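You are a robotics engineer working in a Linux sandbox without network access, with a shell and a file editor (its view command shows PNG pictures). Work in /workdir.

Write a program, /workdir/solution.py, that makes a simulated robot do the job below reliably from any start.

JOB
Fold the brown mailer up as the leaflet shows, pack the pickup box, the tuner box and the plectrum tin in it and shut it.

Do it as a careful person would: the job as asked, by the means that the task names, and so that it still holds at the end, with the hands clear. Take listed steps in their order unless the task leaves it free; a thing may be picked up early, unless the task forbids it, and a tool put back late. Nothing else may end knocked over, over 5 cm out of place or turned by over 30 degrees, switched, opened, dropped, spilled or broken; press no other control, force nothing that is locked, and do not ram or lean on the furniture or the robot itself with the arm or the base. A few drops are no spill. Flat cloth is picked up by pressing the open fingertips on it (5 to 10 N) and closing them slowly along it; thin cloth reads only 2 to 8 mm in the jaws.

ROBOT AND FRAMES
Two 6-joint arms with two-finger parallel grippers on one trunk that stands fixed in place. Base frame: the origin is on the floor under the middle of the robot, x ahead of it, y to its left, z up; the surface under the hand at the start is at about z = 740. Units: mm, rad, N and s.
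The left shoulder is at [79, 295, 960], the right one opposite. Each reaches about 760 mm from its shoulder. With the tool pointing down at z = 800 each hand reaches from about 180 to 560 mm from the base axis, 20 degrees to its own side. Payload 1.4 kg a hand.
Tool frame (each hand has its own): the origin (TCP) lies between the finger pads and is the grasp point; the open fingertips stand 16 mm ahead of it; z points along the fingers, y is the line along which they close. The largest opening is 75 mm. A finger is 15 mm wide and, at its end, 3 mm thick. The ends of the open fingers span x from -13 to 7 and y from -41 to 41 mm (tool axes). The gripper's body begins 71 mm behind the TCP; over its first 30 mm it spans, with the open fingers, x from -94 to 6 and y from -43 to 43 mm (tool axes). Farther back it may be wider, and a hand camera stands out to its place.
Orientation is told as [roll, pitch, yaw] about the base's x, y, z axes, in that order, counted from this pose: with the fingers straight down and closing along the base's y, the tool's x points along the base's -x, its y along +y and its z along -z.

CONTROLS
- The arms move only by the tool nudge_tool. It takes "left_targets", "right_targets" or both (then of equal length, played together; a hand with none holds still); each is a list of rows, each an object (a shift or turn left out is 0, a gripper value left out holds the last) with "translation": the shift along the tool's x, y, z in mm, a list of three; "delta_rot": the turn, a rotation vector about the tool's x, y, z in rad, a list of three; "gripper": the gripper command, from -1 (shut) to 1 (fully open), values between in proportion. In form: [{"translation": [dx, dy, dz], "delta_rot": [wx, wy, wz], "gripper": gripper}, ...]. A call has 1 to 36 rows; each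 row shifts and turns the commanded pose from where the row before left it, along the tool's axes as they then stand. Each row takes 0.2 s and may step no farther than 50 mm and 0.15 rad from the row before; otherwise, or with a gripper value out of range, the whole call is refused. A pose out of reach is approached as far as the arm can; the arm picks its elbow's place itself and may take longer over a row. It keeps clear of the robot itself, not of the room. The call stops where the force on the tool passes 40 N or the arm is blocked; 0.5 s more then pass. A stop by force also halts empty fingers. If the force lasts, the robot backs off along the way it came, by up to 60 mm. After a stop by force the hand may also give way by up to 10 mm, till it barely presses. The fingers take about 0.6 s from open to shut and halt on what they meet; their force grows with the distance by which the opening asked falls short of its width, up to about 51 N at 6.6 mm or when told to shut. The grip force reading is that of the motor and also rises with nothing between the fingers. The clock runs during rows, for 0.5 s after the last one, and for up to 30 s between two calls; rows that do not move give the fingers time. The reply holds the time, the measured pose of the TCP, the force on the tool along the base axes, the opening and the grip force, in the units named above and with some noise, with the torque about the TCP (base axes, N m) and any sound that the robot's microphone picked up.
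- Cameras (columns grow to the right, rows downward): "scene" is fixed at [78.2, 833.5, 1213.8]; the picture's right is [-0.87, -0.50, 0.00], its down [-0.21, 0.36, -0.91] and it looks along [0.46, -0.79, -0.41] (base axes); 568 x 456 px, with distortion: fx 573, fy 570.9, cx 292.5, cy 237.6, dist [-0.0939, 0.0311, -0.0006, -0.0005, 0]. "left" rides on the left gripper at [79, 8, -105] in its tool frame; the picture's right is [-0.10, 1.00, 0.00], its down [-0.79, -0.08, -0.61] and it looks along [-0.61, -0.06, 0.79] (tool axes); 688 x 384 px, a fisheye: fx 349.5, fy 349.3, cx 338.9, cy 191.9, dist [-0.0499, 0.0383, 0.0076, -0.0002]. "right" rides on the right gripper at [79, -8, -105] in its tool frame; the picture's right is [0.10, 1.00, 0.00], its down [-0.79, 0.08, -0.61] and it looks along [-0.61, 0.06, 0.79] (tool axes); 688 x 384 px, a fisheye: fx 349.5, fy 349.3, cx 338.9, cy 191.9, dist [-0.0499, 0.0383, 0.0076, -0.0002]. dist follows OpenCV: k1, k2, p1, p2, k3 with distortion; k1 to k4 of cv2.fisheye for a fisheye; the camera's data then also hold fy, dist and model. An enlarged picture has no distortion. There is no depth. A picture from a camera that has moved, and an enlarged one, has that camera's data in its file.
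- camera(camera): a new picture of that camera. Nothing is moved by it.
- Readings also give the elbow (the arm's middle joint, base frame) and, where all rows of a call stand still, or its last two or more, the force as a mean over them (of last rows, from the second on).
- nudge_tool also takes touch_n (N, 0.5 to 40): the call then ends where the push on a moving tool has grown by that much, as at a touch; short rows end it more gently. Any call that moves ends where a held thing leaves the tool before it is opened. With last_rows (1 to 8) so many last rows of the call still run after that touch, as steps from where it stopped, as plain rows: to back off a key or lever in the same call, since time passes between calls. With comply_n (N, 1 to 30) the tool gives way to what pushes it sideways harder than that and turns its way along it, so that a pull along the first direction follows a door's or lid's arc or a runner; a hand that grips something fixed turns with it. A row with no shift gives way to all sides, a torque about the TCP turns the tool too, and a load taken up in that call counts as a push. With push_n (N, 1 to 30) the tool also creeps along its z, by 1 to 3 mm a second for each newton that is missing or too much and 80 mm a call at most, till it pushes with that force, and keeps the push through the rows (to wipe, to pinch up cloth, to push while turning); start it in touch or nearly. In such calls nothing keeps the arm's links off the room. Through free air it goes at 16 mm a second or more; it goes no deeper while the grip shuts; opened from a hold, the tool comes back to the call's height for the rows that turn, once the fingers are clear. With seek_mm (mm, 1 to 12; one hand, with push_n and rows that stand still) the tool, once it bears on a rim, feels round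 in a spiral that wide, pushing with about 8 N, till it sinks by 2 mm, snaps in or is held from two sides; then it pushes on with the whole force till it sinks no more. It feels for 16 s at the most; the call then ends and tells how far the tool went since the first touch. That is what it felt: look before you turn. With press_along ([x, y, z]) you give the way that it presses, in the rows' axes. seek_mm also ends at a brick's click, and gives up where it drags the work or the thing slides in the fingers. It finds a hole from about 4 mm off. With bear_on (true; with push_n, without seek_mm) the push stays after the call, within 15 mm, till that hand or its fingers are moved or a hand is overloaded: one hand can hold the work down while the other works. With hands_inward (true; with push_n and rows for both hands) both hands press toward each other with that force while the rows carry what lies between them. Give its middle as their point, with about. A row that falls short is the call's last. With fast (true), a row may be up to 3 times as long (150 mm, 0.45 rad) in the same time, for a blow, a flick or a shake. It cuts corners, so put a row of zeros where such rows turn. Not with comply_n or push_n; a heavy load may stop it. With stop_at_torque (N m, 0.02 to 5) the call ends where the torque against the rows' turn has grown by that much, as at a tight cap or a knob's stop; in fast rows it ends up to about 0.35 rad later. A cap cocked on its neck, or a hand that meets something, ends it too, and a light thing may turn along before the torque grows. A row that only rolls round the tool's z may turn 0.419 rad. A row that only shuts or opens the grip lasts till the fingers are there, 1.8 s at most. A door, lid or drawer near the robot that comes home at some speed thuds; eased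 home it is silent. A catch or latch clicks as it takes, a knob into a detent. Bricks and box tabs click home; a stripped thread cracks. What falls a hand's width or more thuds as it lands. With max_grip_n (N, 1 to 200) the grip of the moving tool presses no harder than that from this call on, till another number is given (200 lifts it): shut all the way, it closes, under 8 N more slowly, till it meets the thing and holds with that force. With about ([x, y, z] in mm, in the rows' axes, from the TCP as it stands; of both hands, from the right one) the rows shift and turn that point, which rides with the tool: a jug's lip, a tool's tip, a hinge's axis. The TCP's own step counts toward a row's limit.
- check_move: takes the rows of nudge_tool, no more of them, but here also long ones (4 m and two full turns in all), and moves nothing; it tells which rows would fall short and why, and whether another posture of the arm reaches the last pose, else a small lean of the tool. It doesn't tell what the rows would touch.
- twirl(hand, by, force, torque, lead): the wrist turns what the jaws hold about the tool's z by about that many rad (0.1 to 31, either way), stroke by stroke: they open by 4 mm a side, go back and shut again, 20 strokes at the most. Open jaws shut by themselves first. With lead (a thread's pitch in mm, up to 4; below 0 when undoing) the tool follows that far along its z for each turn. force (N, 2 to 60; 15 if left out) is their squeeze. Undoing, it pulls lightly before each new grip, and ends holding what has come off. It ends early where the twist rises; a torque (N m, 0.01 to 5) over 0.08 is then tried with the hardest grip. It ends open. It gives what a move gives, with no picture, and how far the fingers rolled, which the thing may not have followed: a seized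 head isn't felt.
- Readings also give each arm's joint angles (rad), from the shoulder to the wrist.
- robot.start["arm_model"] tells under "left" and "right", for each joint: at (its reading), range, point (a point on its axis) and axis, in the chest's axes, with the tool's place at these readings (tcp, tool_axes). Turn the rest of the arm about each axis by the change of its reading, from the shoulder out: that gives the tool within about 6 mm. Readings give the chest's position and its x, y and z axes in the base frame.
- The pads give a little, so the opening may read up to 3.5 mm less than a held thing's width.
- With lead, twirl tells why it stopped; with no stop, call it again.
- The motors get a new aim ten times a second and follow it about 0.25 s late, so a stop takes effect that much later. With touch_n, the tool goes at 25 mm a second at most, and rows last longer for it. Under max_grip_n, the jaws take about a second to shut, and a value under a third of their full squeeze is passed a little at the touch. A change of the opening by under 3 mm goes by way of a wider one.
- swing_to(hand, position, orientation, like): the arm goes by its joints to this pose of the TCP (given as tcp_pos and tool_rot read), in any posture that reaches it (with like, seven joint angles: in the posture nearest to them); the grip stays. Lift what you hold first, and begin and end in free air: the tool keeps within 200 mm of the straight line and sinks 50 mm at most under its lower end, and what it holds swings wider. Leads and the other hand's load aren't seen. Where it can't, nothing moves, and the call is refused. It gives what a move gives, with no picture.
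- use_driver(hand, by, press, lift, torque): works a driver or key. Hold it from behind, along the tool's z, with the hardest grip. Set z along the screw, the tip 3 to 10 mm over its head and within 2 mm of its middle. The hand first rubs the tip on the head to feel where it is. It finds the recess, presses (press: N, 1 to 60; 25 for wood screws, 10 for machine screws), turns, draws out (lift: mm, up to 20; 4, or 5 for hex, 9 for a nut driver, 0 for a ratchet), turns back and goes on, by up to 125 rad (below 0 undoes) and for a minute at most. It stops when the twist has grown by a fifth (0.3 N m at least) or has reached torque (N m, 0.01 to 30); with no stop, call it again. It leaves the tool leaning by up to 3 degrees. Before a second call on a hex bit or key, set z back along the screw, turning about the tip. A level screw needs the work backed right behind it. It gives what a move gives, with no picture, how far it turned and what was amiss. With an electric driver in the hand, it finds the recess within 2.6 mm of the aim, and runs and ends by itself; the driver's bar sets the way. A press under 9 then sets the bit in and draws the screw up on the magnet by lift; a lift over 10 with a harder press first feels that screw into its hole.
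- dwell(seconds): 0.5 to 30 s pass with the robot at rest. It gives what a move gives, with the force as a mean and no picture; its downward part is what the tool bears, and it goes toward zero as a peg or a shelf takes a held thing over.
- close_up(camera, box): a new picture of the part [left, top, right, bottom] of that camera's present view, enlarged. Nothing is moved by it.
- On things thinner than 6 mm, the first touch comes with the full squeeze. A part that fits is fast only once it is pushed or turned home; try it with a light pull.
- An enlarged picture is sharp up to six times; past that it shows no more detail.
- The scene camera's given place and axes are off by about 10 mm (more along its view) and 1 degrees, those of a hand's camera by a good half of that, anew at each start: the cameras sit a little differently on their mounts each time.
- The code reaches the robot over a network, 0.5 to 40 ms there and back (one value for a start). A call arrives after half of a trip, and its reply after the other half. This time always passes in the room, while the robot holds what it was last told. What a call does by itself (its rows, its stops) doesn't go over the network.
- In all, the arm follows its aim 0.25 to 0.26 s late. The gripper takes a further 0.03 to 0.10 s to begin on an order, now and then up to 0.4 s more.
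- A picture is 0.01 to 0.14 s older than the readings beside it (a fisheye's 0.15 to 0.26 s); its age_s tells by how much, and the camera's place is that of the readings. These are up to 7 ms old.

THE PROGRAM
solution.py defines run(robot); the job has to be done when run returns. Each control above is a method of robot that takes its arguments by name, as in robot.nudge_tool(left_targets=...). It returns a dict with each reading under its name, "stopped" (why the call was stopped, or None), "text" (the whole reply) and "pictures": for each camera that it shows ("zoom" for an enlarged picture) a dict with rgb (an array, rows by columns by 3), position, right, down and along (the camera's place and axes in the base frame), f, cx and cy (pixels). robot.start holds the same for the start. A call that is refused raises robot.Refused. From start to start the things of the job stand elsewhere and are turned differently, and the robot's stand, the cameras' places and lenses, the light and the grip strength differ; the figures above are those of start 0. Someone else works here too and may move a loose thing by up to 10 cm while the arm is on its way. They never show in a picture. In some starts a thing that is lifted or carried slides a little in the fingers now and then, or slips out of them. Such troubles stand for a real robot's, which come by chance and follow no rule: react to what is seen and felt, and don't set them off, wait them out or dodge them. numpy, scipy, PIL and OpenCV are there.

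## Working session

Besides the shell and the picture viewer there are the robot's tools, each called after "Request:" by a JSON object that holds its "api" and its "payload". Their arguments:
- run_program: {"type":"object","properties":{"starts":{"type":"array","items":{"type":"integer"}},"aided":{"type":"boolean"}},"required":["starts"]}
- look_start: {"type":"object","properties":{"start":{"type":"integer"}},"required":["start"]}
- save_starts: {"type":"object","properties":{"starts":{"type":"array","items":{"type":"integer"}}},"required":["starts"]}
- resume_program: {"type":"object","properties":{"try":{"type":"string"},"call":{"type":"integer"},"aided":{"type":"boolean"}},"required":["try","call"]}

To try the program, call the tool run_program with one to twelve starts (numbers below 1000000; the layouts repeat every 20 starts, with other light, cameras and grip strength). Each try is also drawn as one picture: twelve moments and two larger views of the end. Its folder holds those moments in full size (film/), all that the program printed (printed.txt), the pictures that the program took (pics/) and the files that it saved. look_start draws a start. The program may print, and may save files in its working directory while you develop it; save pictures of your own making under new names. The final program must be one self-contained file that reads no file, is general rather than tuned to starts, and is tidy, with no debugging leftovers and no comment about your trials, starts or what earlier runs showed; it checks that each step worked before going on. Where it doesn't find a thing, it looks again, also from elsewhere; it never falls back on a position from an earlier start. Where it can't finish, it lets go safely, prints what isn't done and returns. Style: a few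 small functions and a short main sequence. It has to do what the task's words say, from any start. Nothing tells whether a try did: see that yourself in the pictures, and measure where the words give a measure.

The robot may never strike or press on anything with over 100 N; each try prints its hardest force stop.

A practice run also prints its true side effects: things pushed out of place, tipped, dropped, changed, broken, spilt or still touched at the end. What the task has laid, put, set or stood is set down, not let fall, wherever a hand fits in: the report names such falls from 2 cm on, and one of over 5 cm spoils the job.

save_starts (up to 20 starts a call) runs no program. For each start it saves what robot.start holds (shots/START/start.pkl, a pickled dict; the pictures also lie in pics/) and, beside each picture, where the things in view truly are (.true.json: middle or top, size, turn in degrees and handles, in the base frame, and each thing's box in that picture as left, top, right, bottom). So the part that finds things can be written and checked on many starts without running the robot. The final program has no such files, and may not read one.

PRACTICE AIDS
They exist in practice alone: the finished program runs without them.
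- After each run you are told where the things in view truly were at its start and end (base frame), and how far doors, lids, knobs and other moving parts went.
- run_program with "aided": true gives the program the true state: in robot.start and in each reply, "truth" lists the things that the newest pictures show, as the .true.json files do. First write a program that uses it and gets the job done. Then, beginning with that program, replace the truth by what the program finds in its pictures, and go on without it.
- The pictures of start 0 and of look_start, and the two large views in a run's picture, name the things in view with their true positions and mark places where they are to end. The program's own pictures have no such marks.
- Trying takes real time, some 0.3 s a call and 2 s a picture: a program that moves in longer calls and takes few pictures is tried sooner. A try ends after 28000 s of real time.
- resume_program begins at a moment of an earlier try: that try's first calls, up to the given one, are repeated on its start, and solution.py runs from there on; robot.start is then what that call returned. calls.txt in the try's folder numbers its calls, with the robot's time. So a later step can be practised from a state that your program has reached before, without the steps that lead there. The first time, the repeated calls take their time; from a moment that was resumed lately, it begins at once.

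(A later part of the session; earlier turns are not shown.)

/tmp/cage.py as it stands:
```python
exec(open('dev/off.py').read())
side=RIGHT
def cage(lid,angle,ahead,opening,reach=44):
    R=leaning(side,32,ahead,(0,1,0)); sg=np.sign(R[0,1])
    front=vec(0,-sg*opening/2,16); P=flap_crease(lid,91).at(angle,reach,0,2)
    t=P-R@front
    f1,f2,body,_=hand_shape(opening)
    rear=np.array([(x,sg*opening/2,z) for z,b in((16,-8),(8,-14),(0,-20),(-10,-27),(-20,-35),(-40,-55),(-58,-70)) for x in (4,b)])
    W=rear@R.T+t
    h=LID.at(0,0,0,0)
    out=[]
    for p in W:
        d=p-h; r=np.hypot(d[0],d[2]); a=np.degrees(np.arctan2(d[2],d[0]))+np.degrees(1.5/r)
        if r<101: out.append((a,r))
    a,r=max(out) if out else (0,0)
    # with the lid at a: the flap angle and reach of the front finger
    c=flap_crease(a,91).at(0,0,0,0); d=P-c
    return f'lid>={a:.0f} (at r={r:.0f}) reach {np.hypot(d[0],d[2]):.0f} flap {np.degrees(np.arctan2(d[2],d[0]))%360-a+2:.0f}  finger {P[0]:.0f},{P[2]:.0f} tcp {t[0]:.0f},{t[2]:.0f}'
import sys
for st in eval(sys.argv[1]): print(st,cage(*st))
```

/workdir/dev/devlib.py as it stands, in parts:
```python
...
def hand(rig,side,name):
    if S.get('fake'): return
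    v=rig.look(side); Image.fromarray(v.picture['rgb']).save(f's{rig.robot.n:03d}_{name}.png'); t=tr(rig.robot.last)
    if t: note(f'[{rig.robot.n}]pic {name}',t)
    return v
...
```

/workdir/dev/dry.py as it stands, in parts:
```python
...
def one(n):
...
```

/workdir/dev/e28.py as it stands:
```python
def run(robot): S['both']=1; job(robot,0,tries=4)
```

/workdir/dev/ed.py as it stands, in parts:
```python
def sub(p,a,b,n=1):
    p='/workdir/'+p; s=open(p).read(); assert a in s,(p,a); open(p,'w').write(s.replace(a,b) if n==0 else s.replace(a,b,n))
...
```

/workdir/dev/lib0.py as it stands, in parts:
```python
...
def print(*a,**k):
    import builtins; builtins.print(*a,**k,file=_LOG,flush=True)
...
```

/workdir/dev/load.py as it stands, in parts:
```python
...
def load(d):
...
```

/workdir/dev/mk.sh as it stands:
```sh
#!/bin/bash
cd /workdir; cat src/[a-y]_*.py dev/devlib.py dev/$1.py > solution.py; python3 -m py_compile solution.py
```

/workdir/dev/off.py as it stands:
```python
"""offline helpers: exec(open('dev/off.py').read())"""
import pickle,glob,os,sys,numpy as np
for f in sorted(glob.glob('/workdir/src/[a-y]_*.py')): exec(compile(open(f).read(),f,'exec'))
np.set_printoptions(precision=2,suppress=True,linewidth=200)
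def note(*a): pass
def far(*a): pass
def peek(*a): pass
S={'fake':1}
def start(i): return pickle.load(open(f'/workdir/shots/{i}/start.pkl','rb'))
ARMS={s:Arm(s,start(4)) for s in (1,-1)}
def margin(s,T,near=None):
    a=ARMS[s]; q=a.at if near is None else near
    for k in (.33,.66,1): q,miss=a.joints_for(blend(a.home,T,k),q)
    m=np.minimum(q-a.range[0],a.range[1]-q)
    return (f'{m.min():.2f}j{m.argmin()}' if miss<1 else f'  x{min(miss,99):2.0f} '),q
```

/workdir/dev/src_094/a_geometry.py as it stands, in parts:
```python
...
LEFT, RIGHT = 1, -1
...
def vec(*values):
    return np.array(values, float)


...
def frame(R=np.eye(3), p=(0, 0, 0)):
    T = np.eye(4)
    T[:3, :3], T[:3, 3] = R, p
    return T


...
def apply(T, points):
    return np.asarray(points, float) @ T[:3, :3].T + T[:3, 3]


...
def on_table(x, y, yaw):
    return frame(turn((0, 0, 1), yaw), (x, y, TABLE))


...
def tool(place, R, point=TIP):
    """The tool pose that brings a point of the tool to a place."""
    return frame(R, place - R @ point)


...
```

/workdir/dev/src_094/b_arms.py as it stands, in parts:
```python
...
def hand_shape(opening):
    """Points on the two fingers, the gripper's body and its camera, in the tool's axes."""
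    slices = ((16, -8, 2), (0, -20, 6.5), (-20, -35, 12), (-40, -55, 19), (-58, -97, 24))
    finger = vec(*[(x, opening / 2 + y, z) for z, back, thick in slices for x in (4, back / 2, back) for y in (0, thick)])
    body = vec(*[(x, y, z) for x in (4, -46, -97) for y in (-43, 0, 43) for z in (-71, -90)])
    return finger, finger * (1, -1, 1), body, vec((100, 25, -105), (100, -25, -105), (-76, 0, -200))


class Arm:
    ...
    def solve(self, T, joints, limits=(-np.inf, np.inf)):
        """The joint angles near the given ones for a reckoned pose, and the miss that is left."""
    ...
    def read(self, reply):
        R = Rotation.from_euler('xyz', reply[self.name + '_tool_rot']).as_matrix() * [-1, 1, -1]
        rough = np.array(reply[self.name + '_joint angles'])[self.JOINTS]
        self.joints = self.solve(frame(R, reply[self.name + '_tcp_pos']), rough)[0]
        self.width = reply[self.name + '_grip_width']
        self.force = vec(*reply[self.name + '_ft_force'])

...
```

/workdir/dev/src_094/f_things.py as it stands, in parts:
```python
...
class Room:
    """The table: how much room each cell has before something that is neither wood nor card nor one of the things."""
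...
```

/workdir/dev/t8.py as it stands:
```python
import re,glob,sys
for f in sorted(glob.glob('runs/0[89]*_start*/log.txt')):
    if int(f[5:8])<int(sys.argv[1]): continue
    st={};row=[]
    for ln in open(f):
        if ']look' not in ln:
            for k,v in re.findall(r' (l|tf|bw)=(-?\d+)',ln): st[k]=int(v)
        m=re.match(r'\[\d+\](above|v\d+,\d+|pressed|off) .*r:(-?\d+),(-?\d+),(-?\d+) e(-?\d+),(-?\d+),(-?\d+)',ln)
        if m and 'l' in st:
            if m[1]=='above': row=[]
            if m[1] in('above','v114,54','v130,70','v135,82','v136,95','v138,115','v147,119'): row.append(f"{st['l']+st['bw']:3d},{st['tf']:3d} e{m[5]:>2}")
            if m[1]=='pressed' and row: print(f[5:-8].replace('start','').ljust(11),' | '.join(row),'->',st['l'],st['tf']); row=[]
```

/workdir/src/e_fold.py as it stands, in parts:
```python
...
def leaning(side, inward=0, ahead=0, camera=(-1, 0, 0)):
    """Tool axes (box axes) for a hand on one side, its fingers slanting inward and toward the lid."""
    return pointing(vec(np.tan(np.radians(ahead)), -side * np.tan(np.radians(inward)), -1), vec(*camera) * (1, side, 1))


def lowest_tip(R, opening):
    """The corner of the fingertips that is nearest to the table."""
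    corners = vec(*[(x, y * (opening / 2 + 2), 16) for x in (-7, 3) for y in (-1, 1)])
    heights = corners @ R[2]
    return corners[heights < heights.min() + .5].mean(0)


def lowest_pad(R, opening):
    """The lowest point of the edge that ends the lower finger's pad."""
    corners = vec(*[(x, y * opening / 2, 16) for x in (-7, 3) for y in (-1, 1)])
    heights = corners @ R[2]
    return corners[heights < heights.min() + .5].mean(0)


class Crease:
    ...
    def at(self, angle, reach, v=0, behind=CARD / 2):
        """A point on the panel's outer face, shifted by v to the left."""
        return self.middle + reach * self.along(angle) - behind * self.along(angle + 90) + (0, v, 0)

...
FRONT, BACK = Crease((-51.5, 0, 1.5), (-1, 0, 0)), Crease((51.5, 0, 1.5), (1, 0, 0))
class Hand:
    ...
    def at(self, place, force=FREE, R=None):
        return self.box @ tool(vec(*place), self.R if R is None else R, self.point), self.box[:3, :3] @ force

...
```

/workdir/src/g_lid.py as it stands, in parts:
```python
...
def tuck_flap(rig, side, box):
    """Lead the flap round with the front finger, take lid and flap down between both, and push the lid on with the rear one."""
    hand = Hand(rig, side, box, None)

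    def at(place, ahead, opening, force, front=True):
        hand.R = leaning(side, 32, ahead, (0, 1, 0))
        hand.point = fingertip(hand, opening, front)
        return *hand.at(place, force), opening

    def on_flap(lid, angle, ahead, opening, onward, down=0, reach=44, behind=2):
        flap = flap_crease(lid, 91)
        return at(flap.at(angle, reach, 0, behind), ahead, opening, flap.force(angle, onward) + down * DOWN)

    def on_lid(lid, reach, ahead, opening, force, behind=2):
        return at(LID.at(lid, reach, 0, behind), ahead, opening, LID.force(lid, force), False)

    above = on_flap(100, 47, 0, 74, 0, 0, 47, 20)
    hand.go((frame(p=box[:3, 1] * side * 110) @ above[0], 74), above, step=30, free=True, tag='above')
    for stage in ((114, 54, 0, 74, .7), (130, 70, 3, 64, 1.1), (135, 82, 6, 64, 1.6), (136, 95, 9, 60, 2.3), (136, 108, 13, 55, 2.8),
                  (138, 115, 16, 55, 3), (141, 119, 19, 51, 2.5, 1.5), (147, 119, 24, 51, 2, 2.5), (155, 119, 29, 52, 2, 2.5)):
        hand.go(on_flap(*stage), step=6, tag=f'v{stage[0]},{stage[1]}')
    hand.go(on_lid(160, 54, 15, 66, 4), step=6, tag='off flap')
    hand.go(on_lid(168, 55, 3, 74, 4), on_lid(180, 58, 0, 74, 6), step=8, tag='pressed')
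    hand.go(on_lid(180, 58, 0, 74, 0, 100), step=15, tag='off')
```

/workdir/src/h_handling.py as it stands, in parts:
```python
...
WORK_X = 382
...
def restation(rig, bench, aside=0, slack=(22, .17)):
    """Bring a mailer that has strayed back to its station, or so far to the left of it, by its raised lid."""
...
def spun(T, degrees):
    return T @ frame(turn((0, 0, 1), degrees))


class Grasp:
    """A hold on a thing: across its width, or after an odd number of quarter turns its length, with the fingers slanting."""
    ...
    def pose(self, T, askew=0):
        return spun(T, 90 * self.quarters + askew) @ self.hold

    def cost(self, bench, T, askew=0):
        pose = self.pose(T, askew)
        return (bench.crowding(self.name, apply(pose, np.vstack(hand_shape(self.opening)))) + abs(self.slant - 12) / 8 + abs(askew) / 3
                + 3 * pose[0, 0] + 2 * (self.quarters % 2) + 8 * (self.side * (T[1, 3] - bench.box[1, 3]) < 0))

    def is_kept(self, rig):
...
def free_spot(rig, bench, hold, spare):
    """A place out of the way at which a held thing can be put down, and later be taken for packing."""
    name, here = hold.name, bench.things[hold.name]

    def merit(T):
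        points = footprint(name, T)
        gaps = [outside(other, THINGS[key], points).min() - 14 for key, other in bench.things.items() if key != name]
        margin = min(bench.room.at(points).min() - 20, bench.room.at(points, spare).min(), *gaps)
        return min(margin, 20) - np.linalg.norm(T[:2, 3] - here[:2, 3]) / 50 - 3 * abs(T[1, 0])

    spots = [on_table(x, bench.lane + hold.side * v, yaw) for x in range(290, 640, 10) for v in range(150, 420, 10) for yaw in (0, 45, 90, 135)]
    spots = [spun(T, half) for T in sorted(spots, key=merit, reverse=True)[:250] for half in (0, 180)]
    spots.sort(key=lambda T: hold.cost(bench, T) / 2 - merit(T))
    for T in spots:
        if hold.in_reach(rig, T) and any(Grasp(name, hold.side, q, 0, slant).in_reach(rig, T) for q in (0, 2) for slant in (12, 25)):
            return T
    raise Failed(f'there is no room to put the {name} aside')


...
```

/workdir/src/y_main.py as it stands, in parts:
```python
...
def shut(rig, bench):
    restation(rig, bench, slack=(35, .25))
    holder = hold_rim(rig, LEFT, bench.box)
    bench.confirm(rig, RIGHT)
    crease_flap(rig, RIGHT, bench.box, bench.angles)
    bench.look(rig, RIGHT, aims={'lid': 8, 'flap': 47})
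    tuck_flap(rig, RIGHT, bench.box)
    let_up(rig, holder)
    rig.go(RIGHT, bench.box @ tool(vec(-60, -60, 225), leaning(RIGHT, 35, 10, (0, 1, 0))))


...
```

View /workdir/runs/096_start300000/s194_trouble.png

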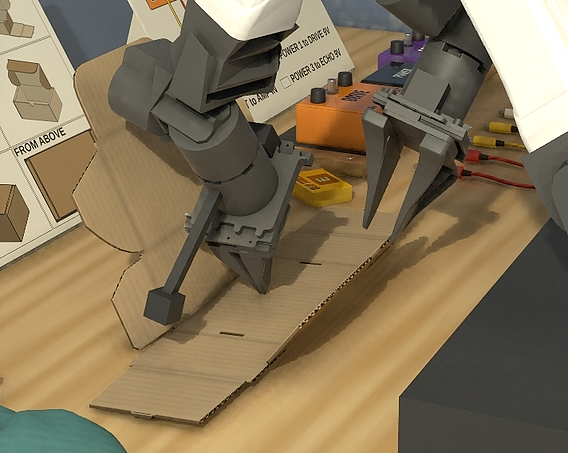

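```bash
cd /workdir && grep -l 'front wall' runs/0[89]*/printed.txt | while read f; do echo $f $(grep 'front wall' $f | cut -c1-110); done; diff dev/src_092/e_fold.py src/e_fold.py
```

```text
runs/088_start60011/printed.txt Trouble with the front wall: stopped in row 8 (left hand): the force on the tool passed its limit at 40 N (the
runs/089_start5000/printed.txt Trouble with the front wall: the mailer is no longer where it was Trouble with the front wall: the card is not in the fingers Trouble with the front wall: the card is not in the fingers Trouble with the front wall: the card is not in the fingers
runs/089_start6003/printed.txt Trouble with the front wall: the mailer is no longer where it was Trouble with the front wall: the card is not in the fingers Trouble with the front wall: the card is not in the fingers Trouble with the front wall: the card is not in the fingers
runs/089_start7008/printed.txt Trouble with the front wall: the mailer is no longer where it was
runs/090_start5000/printed.txt Trouble with the front wall: the mailer is no longer where it was Trouble with the front wall: the left hand cannot reach [479. 213. 899.] Trouble with the front wall: the left hand cannot reach [494. 210. 898.] Trouble with the front wall: the left hand cannot reach [495. 210. 897.]
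runs/090_start6003/printed.txt Trouble with the front wall: the mailer is no longer where it was Trouble with the right side: the front wall is not in the fingers Trouble with the left side: the front wall is not in the fingers
runs/090_start7008/printed.txt Trouble with the front wall: the mailer is no longer where it was Trouble with the front wall: the left hand cannot reach [478. 281. 896.] Trouble with the front wall: the left hand cannot reach [477. 281. 896.] Trouble with the front wall: the left hand cannot reach [476. 280. 897.]
runs/090_start8012/printed.txt Trouble with the front wall: the mailer is no longer where it was
runs/091_start123456/printed.txt Trouble with the front wall: stopped in row 8 (left hand): the force on the tool passed its limit at 40 N (the
runs/092_start421002/printed.txt Trouble with the front wall: stopped in row 8 (left hand): the force on the tool passed its limit at 40 N (the
runs/092_start865006/printed.txt Trouble with the front wall: stopped in row 6 (left hand): the force on the tool passed its limit at 40 N (the
runs/096_start300000/printed.txt Trouble with the front wall: stopped in row 7 (left hand): the force on the tool passed its limit at 40 N (the
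76c76,77
<     hand.go(hand.at((*place, CARD - 1)), force * DOWN, force * DOWN + brace, step=10, tag='hold')
---
>     hand.go(hand.at((*place, CARD - 1)), force * DOWN, step=10)
>     hand.go((force - np.clip(rig[side].force[2] - 21, 0, 5)) * DOWN + brace, step=10, tag='hold')
243c244
<         stages = ((90, 36, 50, 2, 18), (110, 40, 48, 2, 16), (130, 44, 42, 2, 7))
---
>         stages = ((90, 47, 48, 2, 18), (110, 49, 48, 2, 16), (130, 51, 42, 2, 7))
```

```bash
cd /workdir && cat > /tmp/hh.py <<'E'
exec(open('dev/off.py').read())
from scipy.spatial import cKDTree
def dense(op):
    sl=np.array(((16,-8,2),(0,-20,6.5),(-20,-35,12),(-40,-55,19),(-58,-97,24),(-71,-97,24)))
    P=[]
    for z in np.arange(16,-72,-3):
        b,t=np.interp(-z,-sl[:,0],sl[:,1]),np.interp(-z,-sl[:,0],sl[:,2])
        P+=[(x,s*(op/2+y),z) for x in np.linspace(b,4,20) for y in np.linspace(0,t,5) for s in(1,-1)]
    P+=[(x,y,z) for x in np.linspace(-97,4,20) for y in np.linspace(-43,43,18) for z in(-71,-80,-90)]
    return np.array(P)
def go(place,inw,stages,lag=7):
    R=leaning(LEFT,inw,0,(0,1,0)); L=apply(tool(vec(*place,2),R,lowest_tip(R,0)),dense(0)); K=cKDTree(L)
    R=leaning(RIGHT,30,20,(0,1,0)); st=np.array(stages); out=[]
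    for a in range(45,140,10):
        v,op=np.interp(a,st[:,0],st[:,1]),np.interp(a,(45,70),(45,24))
        T=tool(FRONT.at(a,53,-(v-lag)),R,lowest_pad(R,op)); d,i=K.query(apply(T,dense(op))); out.append(f'{a}:{d.min():.0f}')
        if a==85: w=(dense(op)[d.argmin()],dense(0)[i[d.argmin()]])
    print(place,inw,' '.join(out),w)
s0=((45,30),(70,48),(95,64),(120,70),(143,70))
for inw in (36,40,44): go((22,7),inw,s0)
go((22,13),40,s0)
s1=((45,34),(70,58),(95,70),(120,72),(143,70))
go((22,7),40,s1);go((22,13),40,s1);go((22,13),44,s1)
E
python3 /tmp/hh.py; sed -n '/== the front wall 0/,/== the front wall 1/p' runs/088_start60011/log.txt | cut -c1-170
```

```text
(22, 7) 36 45:32 55:33 65:34 75:30 85:23 95:18 105:15 115:14 125:11 135:6 (array([-47. , -28.2, -32. ]), array([-97., -43., -71.]))
(22, 7) 40 45:33 55:34 65:35 75:32 85:26 95:24 105:22 115:20 125:17 135:12 (array([-50.  , -29.25, -35.  ]), array([-97., -43., -71.]))
(22, 7) 44 45:34 55:36 65:37 75:35 85:32 95:31 105:29 115:27 125:23 135:19 (array([-57.33, -31.28, -41.  ]), array([-97., -43., -71.]))
(22, 13) 40 45:34 55:35 65:36 75:34 85:30 95:29 105:27 115:25 125:22 135:17 (array([-53. , -30.3, -38. ]), array([-97., -43., -71.]))
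(22, 7) 40 45:33 55:35 65:37 75:35 85:31 95:29 105:25 115:23 125:18 135:13 (array([-53. , -30.3, -38. ]), array([-97., -43., -71.]))
(22, 13) 40 45:34 55:36 65:39 75:39 85:35 95:33 105:30 115:27 125:23 135:18 (array([-57.33, -31.28, -41.  ]), array([-97., -43., -71.]))
(22, 13) 44 45:36 55:39 65:43 75:43 85:41 95:40 105:37 115:34 125:29 135:24 (array([-64.33, -32.11, -44.  ]), array([-97., -43., -71.]))
== the front wall 0 293.8
[158] l:28,6,16 e-1,0,1 F-3,1,2 w0 bw=78 rbe=-26
[159]hold l:22,10,2 e-7,4,-2 F1,0,24 w0 bm@384,52,741,1,0 bw=75
[161]a45 r:-65,-21,52 e6,6,3 F-4,0,-1 w45 fw=51 rbe=-24
[162]front r:-55,-46,57 e0,0,0 F-0,0,-0 w24 bm@408,59,745,4,4 bw=77 fw=43 lbe=-19 rbe=-20
   STOP stopped in row 8 (left hand): the force on the tool passed its limit at 40 N (the readings are from after the stop); the commanded pose is now the measured one ['
TROUBLE stopped in row 8 (left hand): the force on the tool passed its limit at 40 N (the readings are from after the stop); the commanded pose is now the mea
[164] l:33,0,11 e0,0,-0 F1,-1,2 w0 bm@409,59,745,4,4
[165] l:21,30,28 e-11,6,-9 F0,-1,-2 w0 bm@411,61,746,6,5 fw=40
[167] r:-49,-48,58 e5,0,1 F-1,-1,-1 w38 bm@413,61,741,7,0 fw=38
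[174]look [407.   62.5   7.3] q12 q33 f=37 b=77 l=-13 lw=22 rw=-1 | err [-0.6 -1.1 -0.1] lbe:-19 rbe:-20
== the front wall 1 326.2
```

```bash
cd /workdir && cp -r src dev/src_096 && dev/py - <<'E'
from ed import *
sub('src/g_lid.py','''    for stage in ((114, 54, 0, 74, .7), (130, 70, 3, 64, 1.1), (135, 82, 6, 64, 1.6), (136, 95, 9, 60, 2.3), (136, 108, 13, 55, 2.8),
                  (138, 115, 16, 55, 3), (141, 119, 19, 51, 2.5, 1.5), (147, 119, 24, 51, 2, 2.5), (155, 119, 29, 52, 2, 2.5)):
        hand.go(on_flap(*stage), step=6, tag=f'v{stage[0]},{stage[1]}')
''','''    astray = np.zeros(3)
    for stage in ((114, 54, 0, 74, .7), (127, 70, 0, 64, 1.1), (131, 82, 2, 64, 1.6), (132, 95, 5, 60, 2.3), (132, 108, 9, 55, 2.8),
                  (134, 117, 13, 55, 3), (140, 119, 18, 51, 2.5, 1.5), (147, 119, 24, 51, 2, 2.5), (155, 119, 29, 52, 2, 2.5)):
        pose, *rest = on_flap(*stage)
        hand.go((frame(p=-.7 * astray) @ pose, *rest), step=6, tag=f'v{stage[0]},{stage[1]}')
        astray = np.clip((rig[side].pose - rig[side].goal)[:3, 3], -8, 8)
''')
sub('src/g_lid.py','''    """Lead the flap round with the front finger, take lid and flap down between both, and push the lid on with the rear one."""
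''','''    """Lead the flap round with the front finger, take lid and flap down between both, and push the lid on with the rear one.

    Creases differ in stiffness, so each stage makes up for most of the way by which the card has put the soft arm off its aim.
    """
''')
sub('src/y_main.py','''    restation(rig, bench, slack=(35, .25))
''','''    cramped = apply(bench.box, (0, -90, 0))[0] < WORK_X - 14
    restation(rig, bench, slack=(9, .06) if cramped else (35, .25))
''')
sub('src/h_handling.py','''        pose = self.pose(T, askew)
        return (bench.crowding(self.name, apply(pose, np.vstack(hand_shape(self.opening)))) + abs(self.slant - 12) / 8 + abs(askew) / 3
                + 3 * pose[0, 0] + 2 * (self.quarters % 2) + 8 * (self.side * (T[1, 3] - bench.box[1, 3]) < 0))
''','''        pose, behind_camera = self.pose(T, askew), (135, 0, -130)
        crowding = bench.crowding(self.name, apply(pose, np.vstack([*hand_shape(self.opening), behind_camera])))
        return (crowding + abs(self.slant - 12) / 8 + abs(askew) / 3 + 3 * pose[0, 0] + 2 * (self.quarters % 2)
                + 8 * (self.side * (T[1, 3] - bench.box[1, 3]) < 0))
''')
E
sed -i "s/if m\[1\] in('above','v114,54','v130,70','v135,82','v136,95','v138,115','v147,119')/if m[1] in('above','v114,54','v130,70','v135,82','v136,95','v138,115','v147,119','v127,70','v131,82','v132,95','v134,117','v140,119')/" dev/t8.py; sed -i "s#runs/0\[89\]\*_start#runs/[01]*_start#" dev/t8.py
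python3 /tmp/cage.py "((127,70,0,64),(131,82,2,64),(132,95,5,60),(132,108,9,55),(134,117,13,55),(140,119,18,51))"; cat dev/dry.py | head -80
```

```text
(127, 70, 0, 64) lid>=126 (at r=82) reach 46 flap 71  finger -52,138 tcp -20,151
(131, 82, 2, 64) lid>=133 (at r=71) reach 41 flap 79  finger -53,122 tcp -22,137
(132, 95, 5, 60) lid>=136 (at r=66) reach 37 flap 90  finger -48,112 tcp -19,129
(132, 108, 9, 55) lid>=137 (at r=62) reach 36 flap 106  finger -40,106 tcp -15,124
(134, 117, 13, 55) lid>=135 (at r=57) reach 42 flap 116  finger -35,100 tcp -11,119
(140, 119, 18, 51) lid>=144 (at r=58) reach 38 flap 119  finger -36,91 tcp -16,111
"""dry.py [starts]: whole job with perfect arms and scripted outcomes; prints reach misses"""
import sys,pickle,os,numpy as np,glob
d='/tmp/fk'+''.join(sys.argv[1:2]); os.makedirs(d,exist_ok=True); os.chdir(d)
def one(n):
    G={}; exec(compile(open('/workdir/solution.py').read(),'solution.py','exec'),G); S=G['S']; S['fake']=1
    st=pickle.load(open(f"/workdir/shots/{n}/start.pkl",'rb')); D=pickle.load(open('/workdir/dev/benches.pkl','rb'))[n]
    class Fake:
        Refused=ValueError
        def __init__(s): s.arms={sd:G['Arm'](sd,st) for sd in(1,-1)}; s.t=0; s.start={**st,**s.reply()}
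        def reply(s):
            r={'stopped':None,'text':'','time_s':float(s.t)}
            for a in s.arms.values():
                T=a.chain(a.joints)[0]; n=a.name; q=np.zeros(7); q[a.JOINTS]=a.joints
                r.update({n+'_tcp_pos':T[:3,3],n+'_tool_rot':G['Rotation'].from_matrix(T[:3,:3]*[-1,1,-1]).as_euler('xyz'),n+'_joint angles':q,n+'_grip_width':a.width,n+'_ft_force':[0,0,0],n+'_grasp_force':0})
            return r
        def dwell(s,seconds): s.t+=seconds; return s.reply()
        def nudge_tool(s,**k):
            for a in s.arms.values():
                for row in k.get(a.name+'_targets',[]):
                    t,w=np.array(row['translation']),np.array(row.get('delta_rot',[0,0,0]))
                    assert np.linalg.norm(t)<=50 and np.linalg.norm(w)<=.15,row
                    a.joints=a.solve(a.chain(a.joints)[0]@G['offset'](np.r_[t,w]),a.joints)[0]
                    if "gripper" in row: a.width=max(2,(row["gripper"]+1)*37.5)
            s.t+=.5+.2*max(len(v) for q,v in k.items() if 'targets' in q); return s.reply()
    rig=S['rig']=G['Rig'](G['Spy'](Fake()))
    for h in(1,-1): rig[h].errors=D['errors'][h]; rig[h].card=(0,0)
    C=pickle.load(open('/workdir/dev/benches.pkl','rb'))[n]; B=G['Bench']; b=B.__new__(B); b.things=C['things']; b.hold=None; b.box=S['box']=D['box']; b.angles=dict.fromkeys(G['PANELS'],0)
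    b.room=G['Room'].__new__(G['Room']); b.room.room=C['room']; b.lane=b.room.lane(); b.station=G['on_table'](G['WORK_X'],b.lane,0)
    A=dict(b.angles); N=G['NAME']; LV={}
    def wrap(f,g):
        o=G[f]
        def w(*a,**k): r=o(*a,**k); A.update(g(*a)); return r
        G[f]=w
    wrap('start_walls',lambda *a:{'back':38,'front':13,'left wing':24,'right wing':24}); wrap('fold_back',lambda *a:{'back':83}); wrap('fold_front',lambda *a:{'front':83})
    wrap('fold_ear',lambda r,s,bx,w,*a:{f"{N[s]} {'front' if w is G['FRONT'] else 'back'} ear":82,'front':66,'back':69,'lid':-12,**({'right wing':-2} if os.environ.get('FLAT') else {})}); wrap('flatten_wing',lambda r,s,*a:{N[s]+' wing':9,'back':85})
    wrap('fold_side',lambda r,s,*a:setattr(r,'clicks',r.clicks+1) or {N[s]+' outer':90,N[s]+' inner':90,N[s]+' top':88}); wrap('fold_wing',lambda r,s,*a:{N[s]+' wing':100}); wrap('crease_flap',lambda *a:{'flap':42,'lid':20}); wrap('tuck_flap',lambda *a:{'lid':93,'flap':88})
    G['sight_mailer']=lambda rig,v,box,ang,aims:(S.__setitem__('box',box),(box,dict(A)))[1]; G['Rig'].look=lambda s,side:None; G['truthing']=lambda n:''; G['mark']=lambda *a:0
    G['sight_thing']=lambda v,name,level=0:(1.,b.box if level else b.things[name]); G['Grasp'].is_kept=lambda *a:True
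    try:
        for s in G['steps'](rig,b):
            if os.environ.get('MOVE') and s[0].startswith('packing'):
                u,v,yaw=eval(os.environ['MOVE']); k=s[0][12:]; b.things[k]=G['on_table'](G['WORK_X']+u,b.lane+v*(1 if 'pickup' in k else -1),yaw*(-1 if 'pickup' in k else 1))
            G['attempt'](rig,b,*s)
    finally:
        L=open('log.txt').read().split('\n'); out=[]; job=''
        for i,l in enumerate(L):
            if l.startswith('=='): job=l[3:20]
            if l.startswith('['): tag=l.split()[0].split(']')[1]
            if 'FAR' in l:
                import re; m=float(re.search(r'\] ([\d.]+) \[',l)[1])
                if m>4: out.append(f"{job.rsplit(' ',2)[0]}/{tag if L[i-1][0]=='[' else '?'}:{l.split()[2][0]}{m:.0f}")
            if 'TROUBLE' in l: out.append(l[:50])
            if os.environ.get('MOVE') and l.startswith('pick '): out.append(' '.join(l.split()[3:]))
        print(n,'lane',b.lane,'t',round(rig.reply['time_s']),'calls',rig.robot.n,'; '.join(out),flush=True)
for n in map(int,sys.argv[1:] or '0 1 2 3 5 7 9 11 12 13 14 17'.split()): one(n)
```

```bash
cd /workdir && nproc && sed -i "s/if os.environ.get('MOVE') and l.startswith('pick ')/if (os.environ.get('MOVE') or os.environ.get('PICK')) and l.startswith('pick ')/; s/^            if 'TROUBLE' in l: out.append(l\[:50\])/&\n            if os.environ.get('PICK') and ']aside' in l: out.append(' '.join(w for w in l.split()[1:] if w[1]==':'))/" dev/dry.py && dev/mk.sh e28 && time (seq 0 19 | PICK=1 OMP_NUM_THREADS=1 xargs -P 8 -n 1 python3 dev/dry.py 2>&1 | sort -n > /tmp/new.txt); cat dev/src_096/[a-y]_*.py dev/devlib.py dev/e28.py > solution.py; (seq 0 19 | PICK=1 OMP_NUM_THREADS=1 xargs -P 8 -n 1 python3 dev/dry.py 2>&1 | sort -n > /tmp/old.txt); dev/mk.sh e28; cat /tmp/new.txt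 | cut -c1-330; echo; diff <(sed -E 's/ t [0-9]+ calls [0-9]+//' /tmp/old.txt) <(sed -E 's/ t [0-9]+ calls [0-9]+//' /tmp/new.txt) | grep '^<' | cut -c1-330
```

```text
2
0 lane 90 t 836 calls 297 -1 0 0 12 -2.9; r:303,-210,42; the right side/around:r4; the right side/flat:r9; the right side/off:r8; 1 0 0 22 1.0; -1 2 0 12 -2.3; -1 0 0 12 -2.9; the lid's/?:l7; the lid's/?:l5; the lid's/?:l10; the lid's/behind:l6
1 lane -35 t 867 calls 320 -1 3 0 12 -0.9; r:198,-302,42; 1 0 0 12 -2.3; l:178,225,42; -1 0 0 12 -1.6; r:97,-345,42; 1 0 0 12 -2.9; -1 0 0 12 -2.9; -1 0 0 12 -2.9; shutting the/bear:r6; shutting the/c76:r6; shutting the/c126:r10
2 lane 90 t 842 calls 299 -1 0 0 22 -1.5; r:95,-201,43; the back wall/?:r14; the back wall/pinch:r11; the right side/around:r7; the right side/flat:r12; the right side/off:r11; 1 0 0 22 -0.4; -1 0 0 22 -1.5; -1 2 18 32 6.2; the lid's/?:l8; the lid's/?:l6; the lid's/?:l11; the lid's/behind:l7
3 lane 20 t 865 calls 320 -1 0 0 12 -2.9; r:263,-216,42; 1 0 0 12 -2.8; l:100,290,42; -1 0 0 12 -2.6; r:363,-196,42; 1 0 0 12 -2.9; -1 0 0 12 -2.9; -1 0 0 12 -2.9; shutting the/c76:r6; shutting the/c126:r10
4 lane 65 t 837 calls 297 1 0 0 12 0.4; l:156,263,42; 1 0 0 12 -2.9; -1 0 0 12 0.7; -1 0 0 12 -2.9; the lid's/?:l4; shutting the/c126:r7
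5 lane -35 t 859 calls 310 -1 3 0 12 -0.9; r:59,-339,42; 1 0 0 22 0.1; l:298,139,43; 1 0 0 22 -1.5; -1 0 0 12 -2.9; -1 0 0 12 -0.7; shutting the/bear:r5; shutting the/c76:r6; shutting the/c126:r10
6 lane 55 t 833 calls 297 1 0 0 12 -1.8; l:174,272,42; 1 0 0 12 -2.9; -1 0 0 12 -2.9; -1 0 18 32 6.0; shutting the/c126:r5
7 lane 20 t 861 calls 310 1 0 0 32 1.3; l:269,264,43; 1 0 0 22 -1.5; -1 2 0 12 -2.7; -1 3 0 32 2.1; r:208,-201,43; packing/left:r14; -1 2 0 12 -2.9; shutting the/c76:r8; shutting the/c126:r12
8 lane 70 t 840 calls 298 1 0 0 12 -2.6; l:140,198,42; the right side/flat:r5; the right side/off:r4; 1 0 0 12 -2.9; -1 0 0 32 2.0; -1 0 -18 22 5.7; the lid's/?:l7; the lid's/?:l5; the lid's/?:l9; the lid's/behind:l6; shutting the/c126:r7
9 lane 75 t 850 calls 309 1 0 0 12 -2.5; l:134,359,42; -1 0 0 12 -2.8; r:123,-229,42; the right side/flat:r6; the right side/off:r5; 1 0 0 12 -2.9; -1 0 -18 22 5.1; -1 0 0 12 -2.9
10 lane 65 t 837 calls 298 -1 0 0 22 -1.4; r:274,-214,43; the right side/flat:r5; 1 0 18 12 5.5; -1 0 0 12 -2.8; -1 0 0 22 -1.5; shutting the/c126:r4
11 lane 60 t 831 calls 295 -1 2 0 12 -2.0; r:243,-216,42; 1 2 0 12 -2.5; -1 2 0 12 -2.9; -1 0 0 12 -2.7; shutting the/c126:r8
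12 lane -35 t 831 calls 295 1 0 0 12 -0.8; l:172,244,42; 1 0 0 12 -2.9; -1 0 0 12 -2.8; -1 0 0 12 -2.6; shutting the/bear:r5; shutting the/c76:r6; shutting the/c126:r10
13 lane -70 t 879 calls 321 -1 0 0 12 -2.1; r:377,-159,42; 1 2 0 12 -2.8; l:90,238,42; the right side/around:r7; 1 0 18 12 25.6; -1 0 0 12 -2.9; -1 3 0 0 1.1; r:118,-275,42; -1 0 0 12 -2.9; shutting the/bear:r14; shutting the/c76:r6; shutting the/c126:r9
14 lane -10 t 839 calls 298 1 0 0 12 -2.5; l:221,224,42; 1 0 0 12 -2.9; -1 2 0 12 0.3; -1 0 0 32 0.0; shutting the/c76:r5; shutting the/c126:r10
15 lane 60 t 853 calls 308 1 2 0 12 -0.3; l:269,233,42; 1 2 0 12 -2.9; -1 0 0 12 -2.9; -1 3 0 22 0.7; r:148,-278,43; -1 0 0 12 -2.9
16 lane 50 t 857 calls 309 -1 3 0 12 -0.9; r:195,-290,42; 1 0 0 12 -1.2; l:163,216,42; 1 0 0 12 -2.9; -1 0 0 12 -2.9; -1 2 0 12 -1.2; shutting the/c126:r7
17 lane 20 t 850 calls 308 1 0 0 12 -1.0; l:189,246,42; -1 2 0 12 -1.4; r:241,-221,42; 1 0 0 12 -2.9; -1 0 0 12 -2.9; -1 2 0 12 -2.9; shutting the/c126:r8
18 lane -20 t 836 calls 297 1 2 0 12 -0.1; l:132,281,42; 1 2 0 12 -2.9; -1 0 0 12 3.5; -1 0 0 12 4.1; shutting the/c126:r8
19 lane 65 t 853 calls 309 -1 0 0 12 -2.0; r:235,-287,42; -1 2 0 12 -2.3; r:300,-203,42; 1 2 18 12 15.4; -1 0 0 12 -2.9; -1 2 0 12 -2.9

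< 4 lane 65 1 0 0 12 0.4; l:156,263,42; 1 0 0 12 -2.9; -1 0 0 12 -0.4; -1 0 0 12 -2.9; the lid's/?:l4; shutting the/c126:r7
< 8 lane 70 1 0 0 12 -2.6; l:140,198,42; the right side/flat:r5; the right side/off:r4; 1 0 0 12 -2.9; -1 0 0 32 2.0; -1 0 0 22 0.5; the lid's/?:l7; the lid's/?:l5; the lid's/?:l9; the lid's/behind:l6; shutting the/c126:r7
< 10 lane 65 -1 0 0 22 -1.4; r:274,-214,43; the right side/flat:r5; 1 0 -18 12 3.9; -1 0 0 12 -2.8; -1 0 0 22 -1.5; shutting the/c126:r4
< 15 lane 60 1 2 0 12 -1.5; l:269,233,42; 1 2 0 12 -2.9; -1 0 0 12 -2.9; -1 3 0 22 0.7; r:188,-242,43; -1 2 0 12 -2.9
< 18 lane -20 1 2 0 12 -1.3; l:132,281,42; 1 2 0 12 -2.9; -1 0 -18 12 3.2; -1 0 0 12 4.1; shutting the/c126:r8
real	1m26.629s
user	2m42.433s
sys	0m1.531s
```

```bash
cd /workdir && cat > /tmp/r7.py <<'E'
exec(open('dev/off.py').read())
C=pickle.load(open('dev/benches.pkl','rb'))[7]
room=Room.__new__(Room); room.room=C['room']
print('     '+' '.join(f'{y:4d}' for y in range(-180,-460,-20)))
for x in range(700,480,-20): print(x,' ',' '.join(f"{room.at(vec(x,y,0)):4.0f}" for y in range(-180,-460,-20)))
h=Grasp('plectrum tin',-1,3,0,32)
for half in (0,180):
    P=h.pose(spun(on_table(590,-180,0),half)); print(apply(P,vec((0,0,0),(100,25,-105),(100,-25,-105),(135,0,-130),(-76,0,-200))).round().tolist())
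E
python3 /tmp/r7.py; python3 - <<'E'
import json,numpy as np,cv2
def ray(n,px):
    j=json.load(open(f'/workdir/runs/096_start40007/pics/{n}.json'))
    K=np.array([[j['f'],0,j['cx']],[0,j['fy'],j['cy']],[0,0,1]]); u=cv2.fisheye.undistortPoints(np.array([[px]],float),K,np.array(j['dist']))[0,0]
    d=u[0]*np.array(j['right'])+u[1]*np.array(j['down'])+np.array(j['along']); return np.array(j['position']),d/np.linalg.norm(d)
def tri(*a):
    A=0;b=0
    for n,px in a: p,d=ray(n,px); M=np.eye(3)-np.outer(d,d); A=A+M; b=b+M@p
    return np.linalg.solve(A,b).round()
print('knob',tri(('431_right',(33,150)),('459_right',(20,150))))
print('screw',tri(('431_right',(123,85)),('459_right',(113,128))))
print('screw2',tri(('431_right',(52,10)),('459_right',(80,19))))
E
```

```text
     -180 -200 -220 -240 -260 -280 -300 -320 -340 -360 -380 -400 -420 -440
700     36   54   72   85   65   45   25    5  -20  -25  -27  -39  -56  -74
680     50   64   81   85   65   45   25    7   -5   -5  -11  -30  -50  -70
660     67   78   92   89   70   51   35   22   20   15  -10  -30  -50  -70
640     85   94  106   96   79   64   50   41   35   15  -10  -30  -50  -70
620    104  112  117   98   81   63   46   34   30   15  -10  -30  -50  -70
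600    124  130  112   92   73   54   36   18   10   10  -10  -30  -50  -70
580    143  130  110   90   70   50   30   10   -5  -15  -21  -36  -54  -73
560    151  132  112   92   73   54   36   22   10  -15  -35  -49  -64  -81
540    155  136  117   98   81   64   50   30   10  -15  -25  -40  -57  -74
520    162  143  125  108   90   70   50   30   11    5  -14  -29  -47  -67
500    170  152  132  113   93   74   56   39   27   18   -5  -25  -45  -65
[[590.0, -170.0, 759.0], [615.0, -30.0, 795.0], [565.0, -30.0, 795.0], [590.0, 13.0, 797.0], [590.0, -129.0, 969.0]]
[[590.0, -190.0, 759.0], [565.0, -330.0, 795.0], [615.0, -330.0, 795.0], [590.0, -373.0, 797.0], [590.0, -231.0, 969.0]]
knob [ 576. -349.  831.]
screw [ 616. -324.  776.]
screw2 [ 551. -348.  741.]
```

```bash
cd /workdir && cp dev/src_096/h_handling.py src/h_handling.py && dev/py - <<'E'
from ed import *
sub('src/h_handling.py','''    spots.sort(key=lambda T: hold.cost(bench, T) / 2 - merit(T))
''','''    behind_camera = vec((160, -25, -100), (160, 25, -100))
    spots.sort(key=lambda T: hold.cost(bench, T) / 2 + bench.crowding(name, apply(hold.pose(T), behind_camera)) / 4 - merit(T))
''')
E
dev/mk.sh e28 && (seq 0 19 | PICK=1 OMP_NUM_THREADS=1 xargs -P 2 -n 1 python3 dev/dry.py 2>&1 | sort -n > /tmp/new.txt); diff <(sed -E 's/ t [0-9]+ calls [0-9]+//' /tmp/old.txt) <(sed -E 's/ t [0-9]+ calls [0-9]+//' /tmp/new.txt) | cut -c1-330
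```

```text
8c8
< 7 lane 20 1 0 0 32 1.3; l:269,264,43; 1 0 0 22 -1.5; -1 2 0 12 -2.7; -1 3 0 32 2.1; r:208,-201,43; packing/left:r14; -1 2 0 12 -2.9; shutting the/c76:r8; shutting the/c126:r12
---
> 7 lane 20 1 0 0 32 1.3; l:269,264,43; 1 0 0 22 -1.5; -1 2 0 12 -2.7; -1 3 0 32 2.1; r:237,-231,43; -1 2 0 22 -0.7; shutting the/c76:r8; shutting the/c126:r12
14c14
< 13 lane -70 -1 0 0 12 -2.1; r:377,-159,42; 1 2 0 12 -2.8; l:90,238,42; the right side/around:r7; 1 0 18 12 25.6; -1 0 0 12 -2.9; -1 3 0 0 1.1; r:118,-275,42; -1 0 0 12 -2.9; shutting the/bear:r14; shutting the/c76:r6; shutting the/c126:r9
---
> 13 lane -70 -1 0 0 12 -2.1; r:377,-159,42; 1 2 0 12 -2.8; l:90,238,42; the right side/around:r7; 1 0 18 12 25.6; -1 0 0 12 -2.9; -1 3 0 0 1.1; r:128,-275,42; -1 0 0 12 -2.9; shutting the/bear:r14; shutting the/c76:r6; shutting the/c126:r9
16c16
< 15 lane 60 1 2 0 12 -1.5; l:269,233,42; 1 2 0 12 -2.9; -1 0 0 12 -2.9; -1 3 0 22 0.7; r:188,-242,43; -1 2 0 12 -2.9
---
> 15 lane 60 1 2 0 12 -1.5; l:269,233,42; 1 2 0 12 -2.9; -1 0 0 12 -2.9; -1 3 0 22 0.7; r:148,-278,43; -1 0 0 12 -2.9
```

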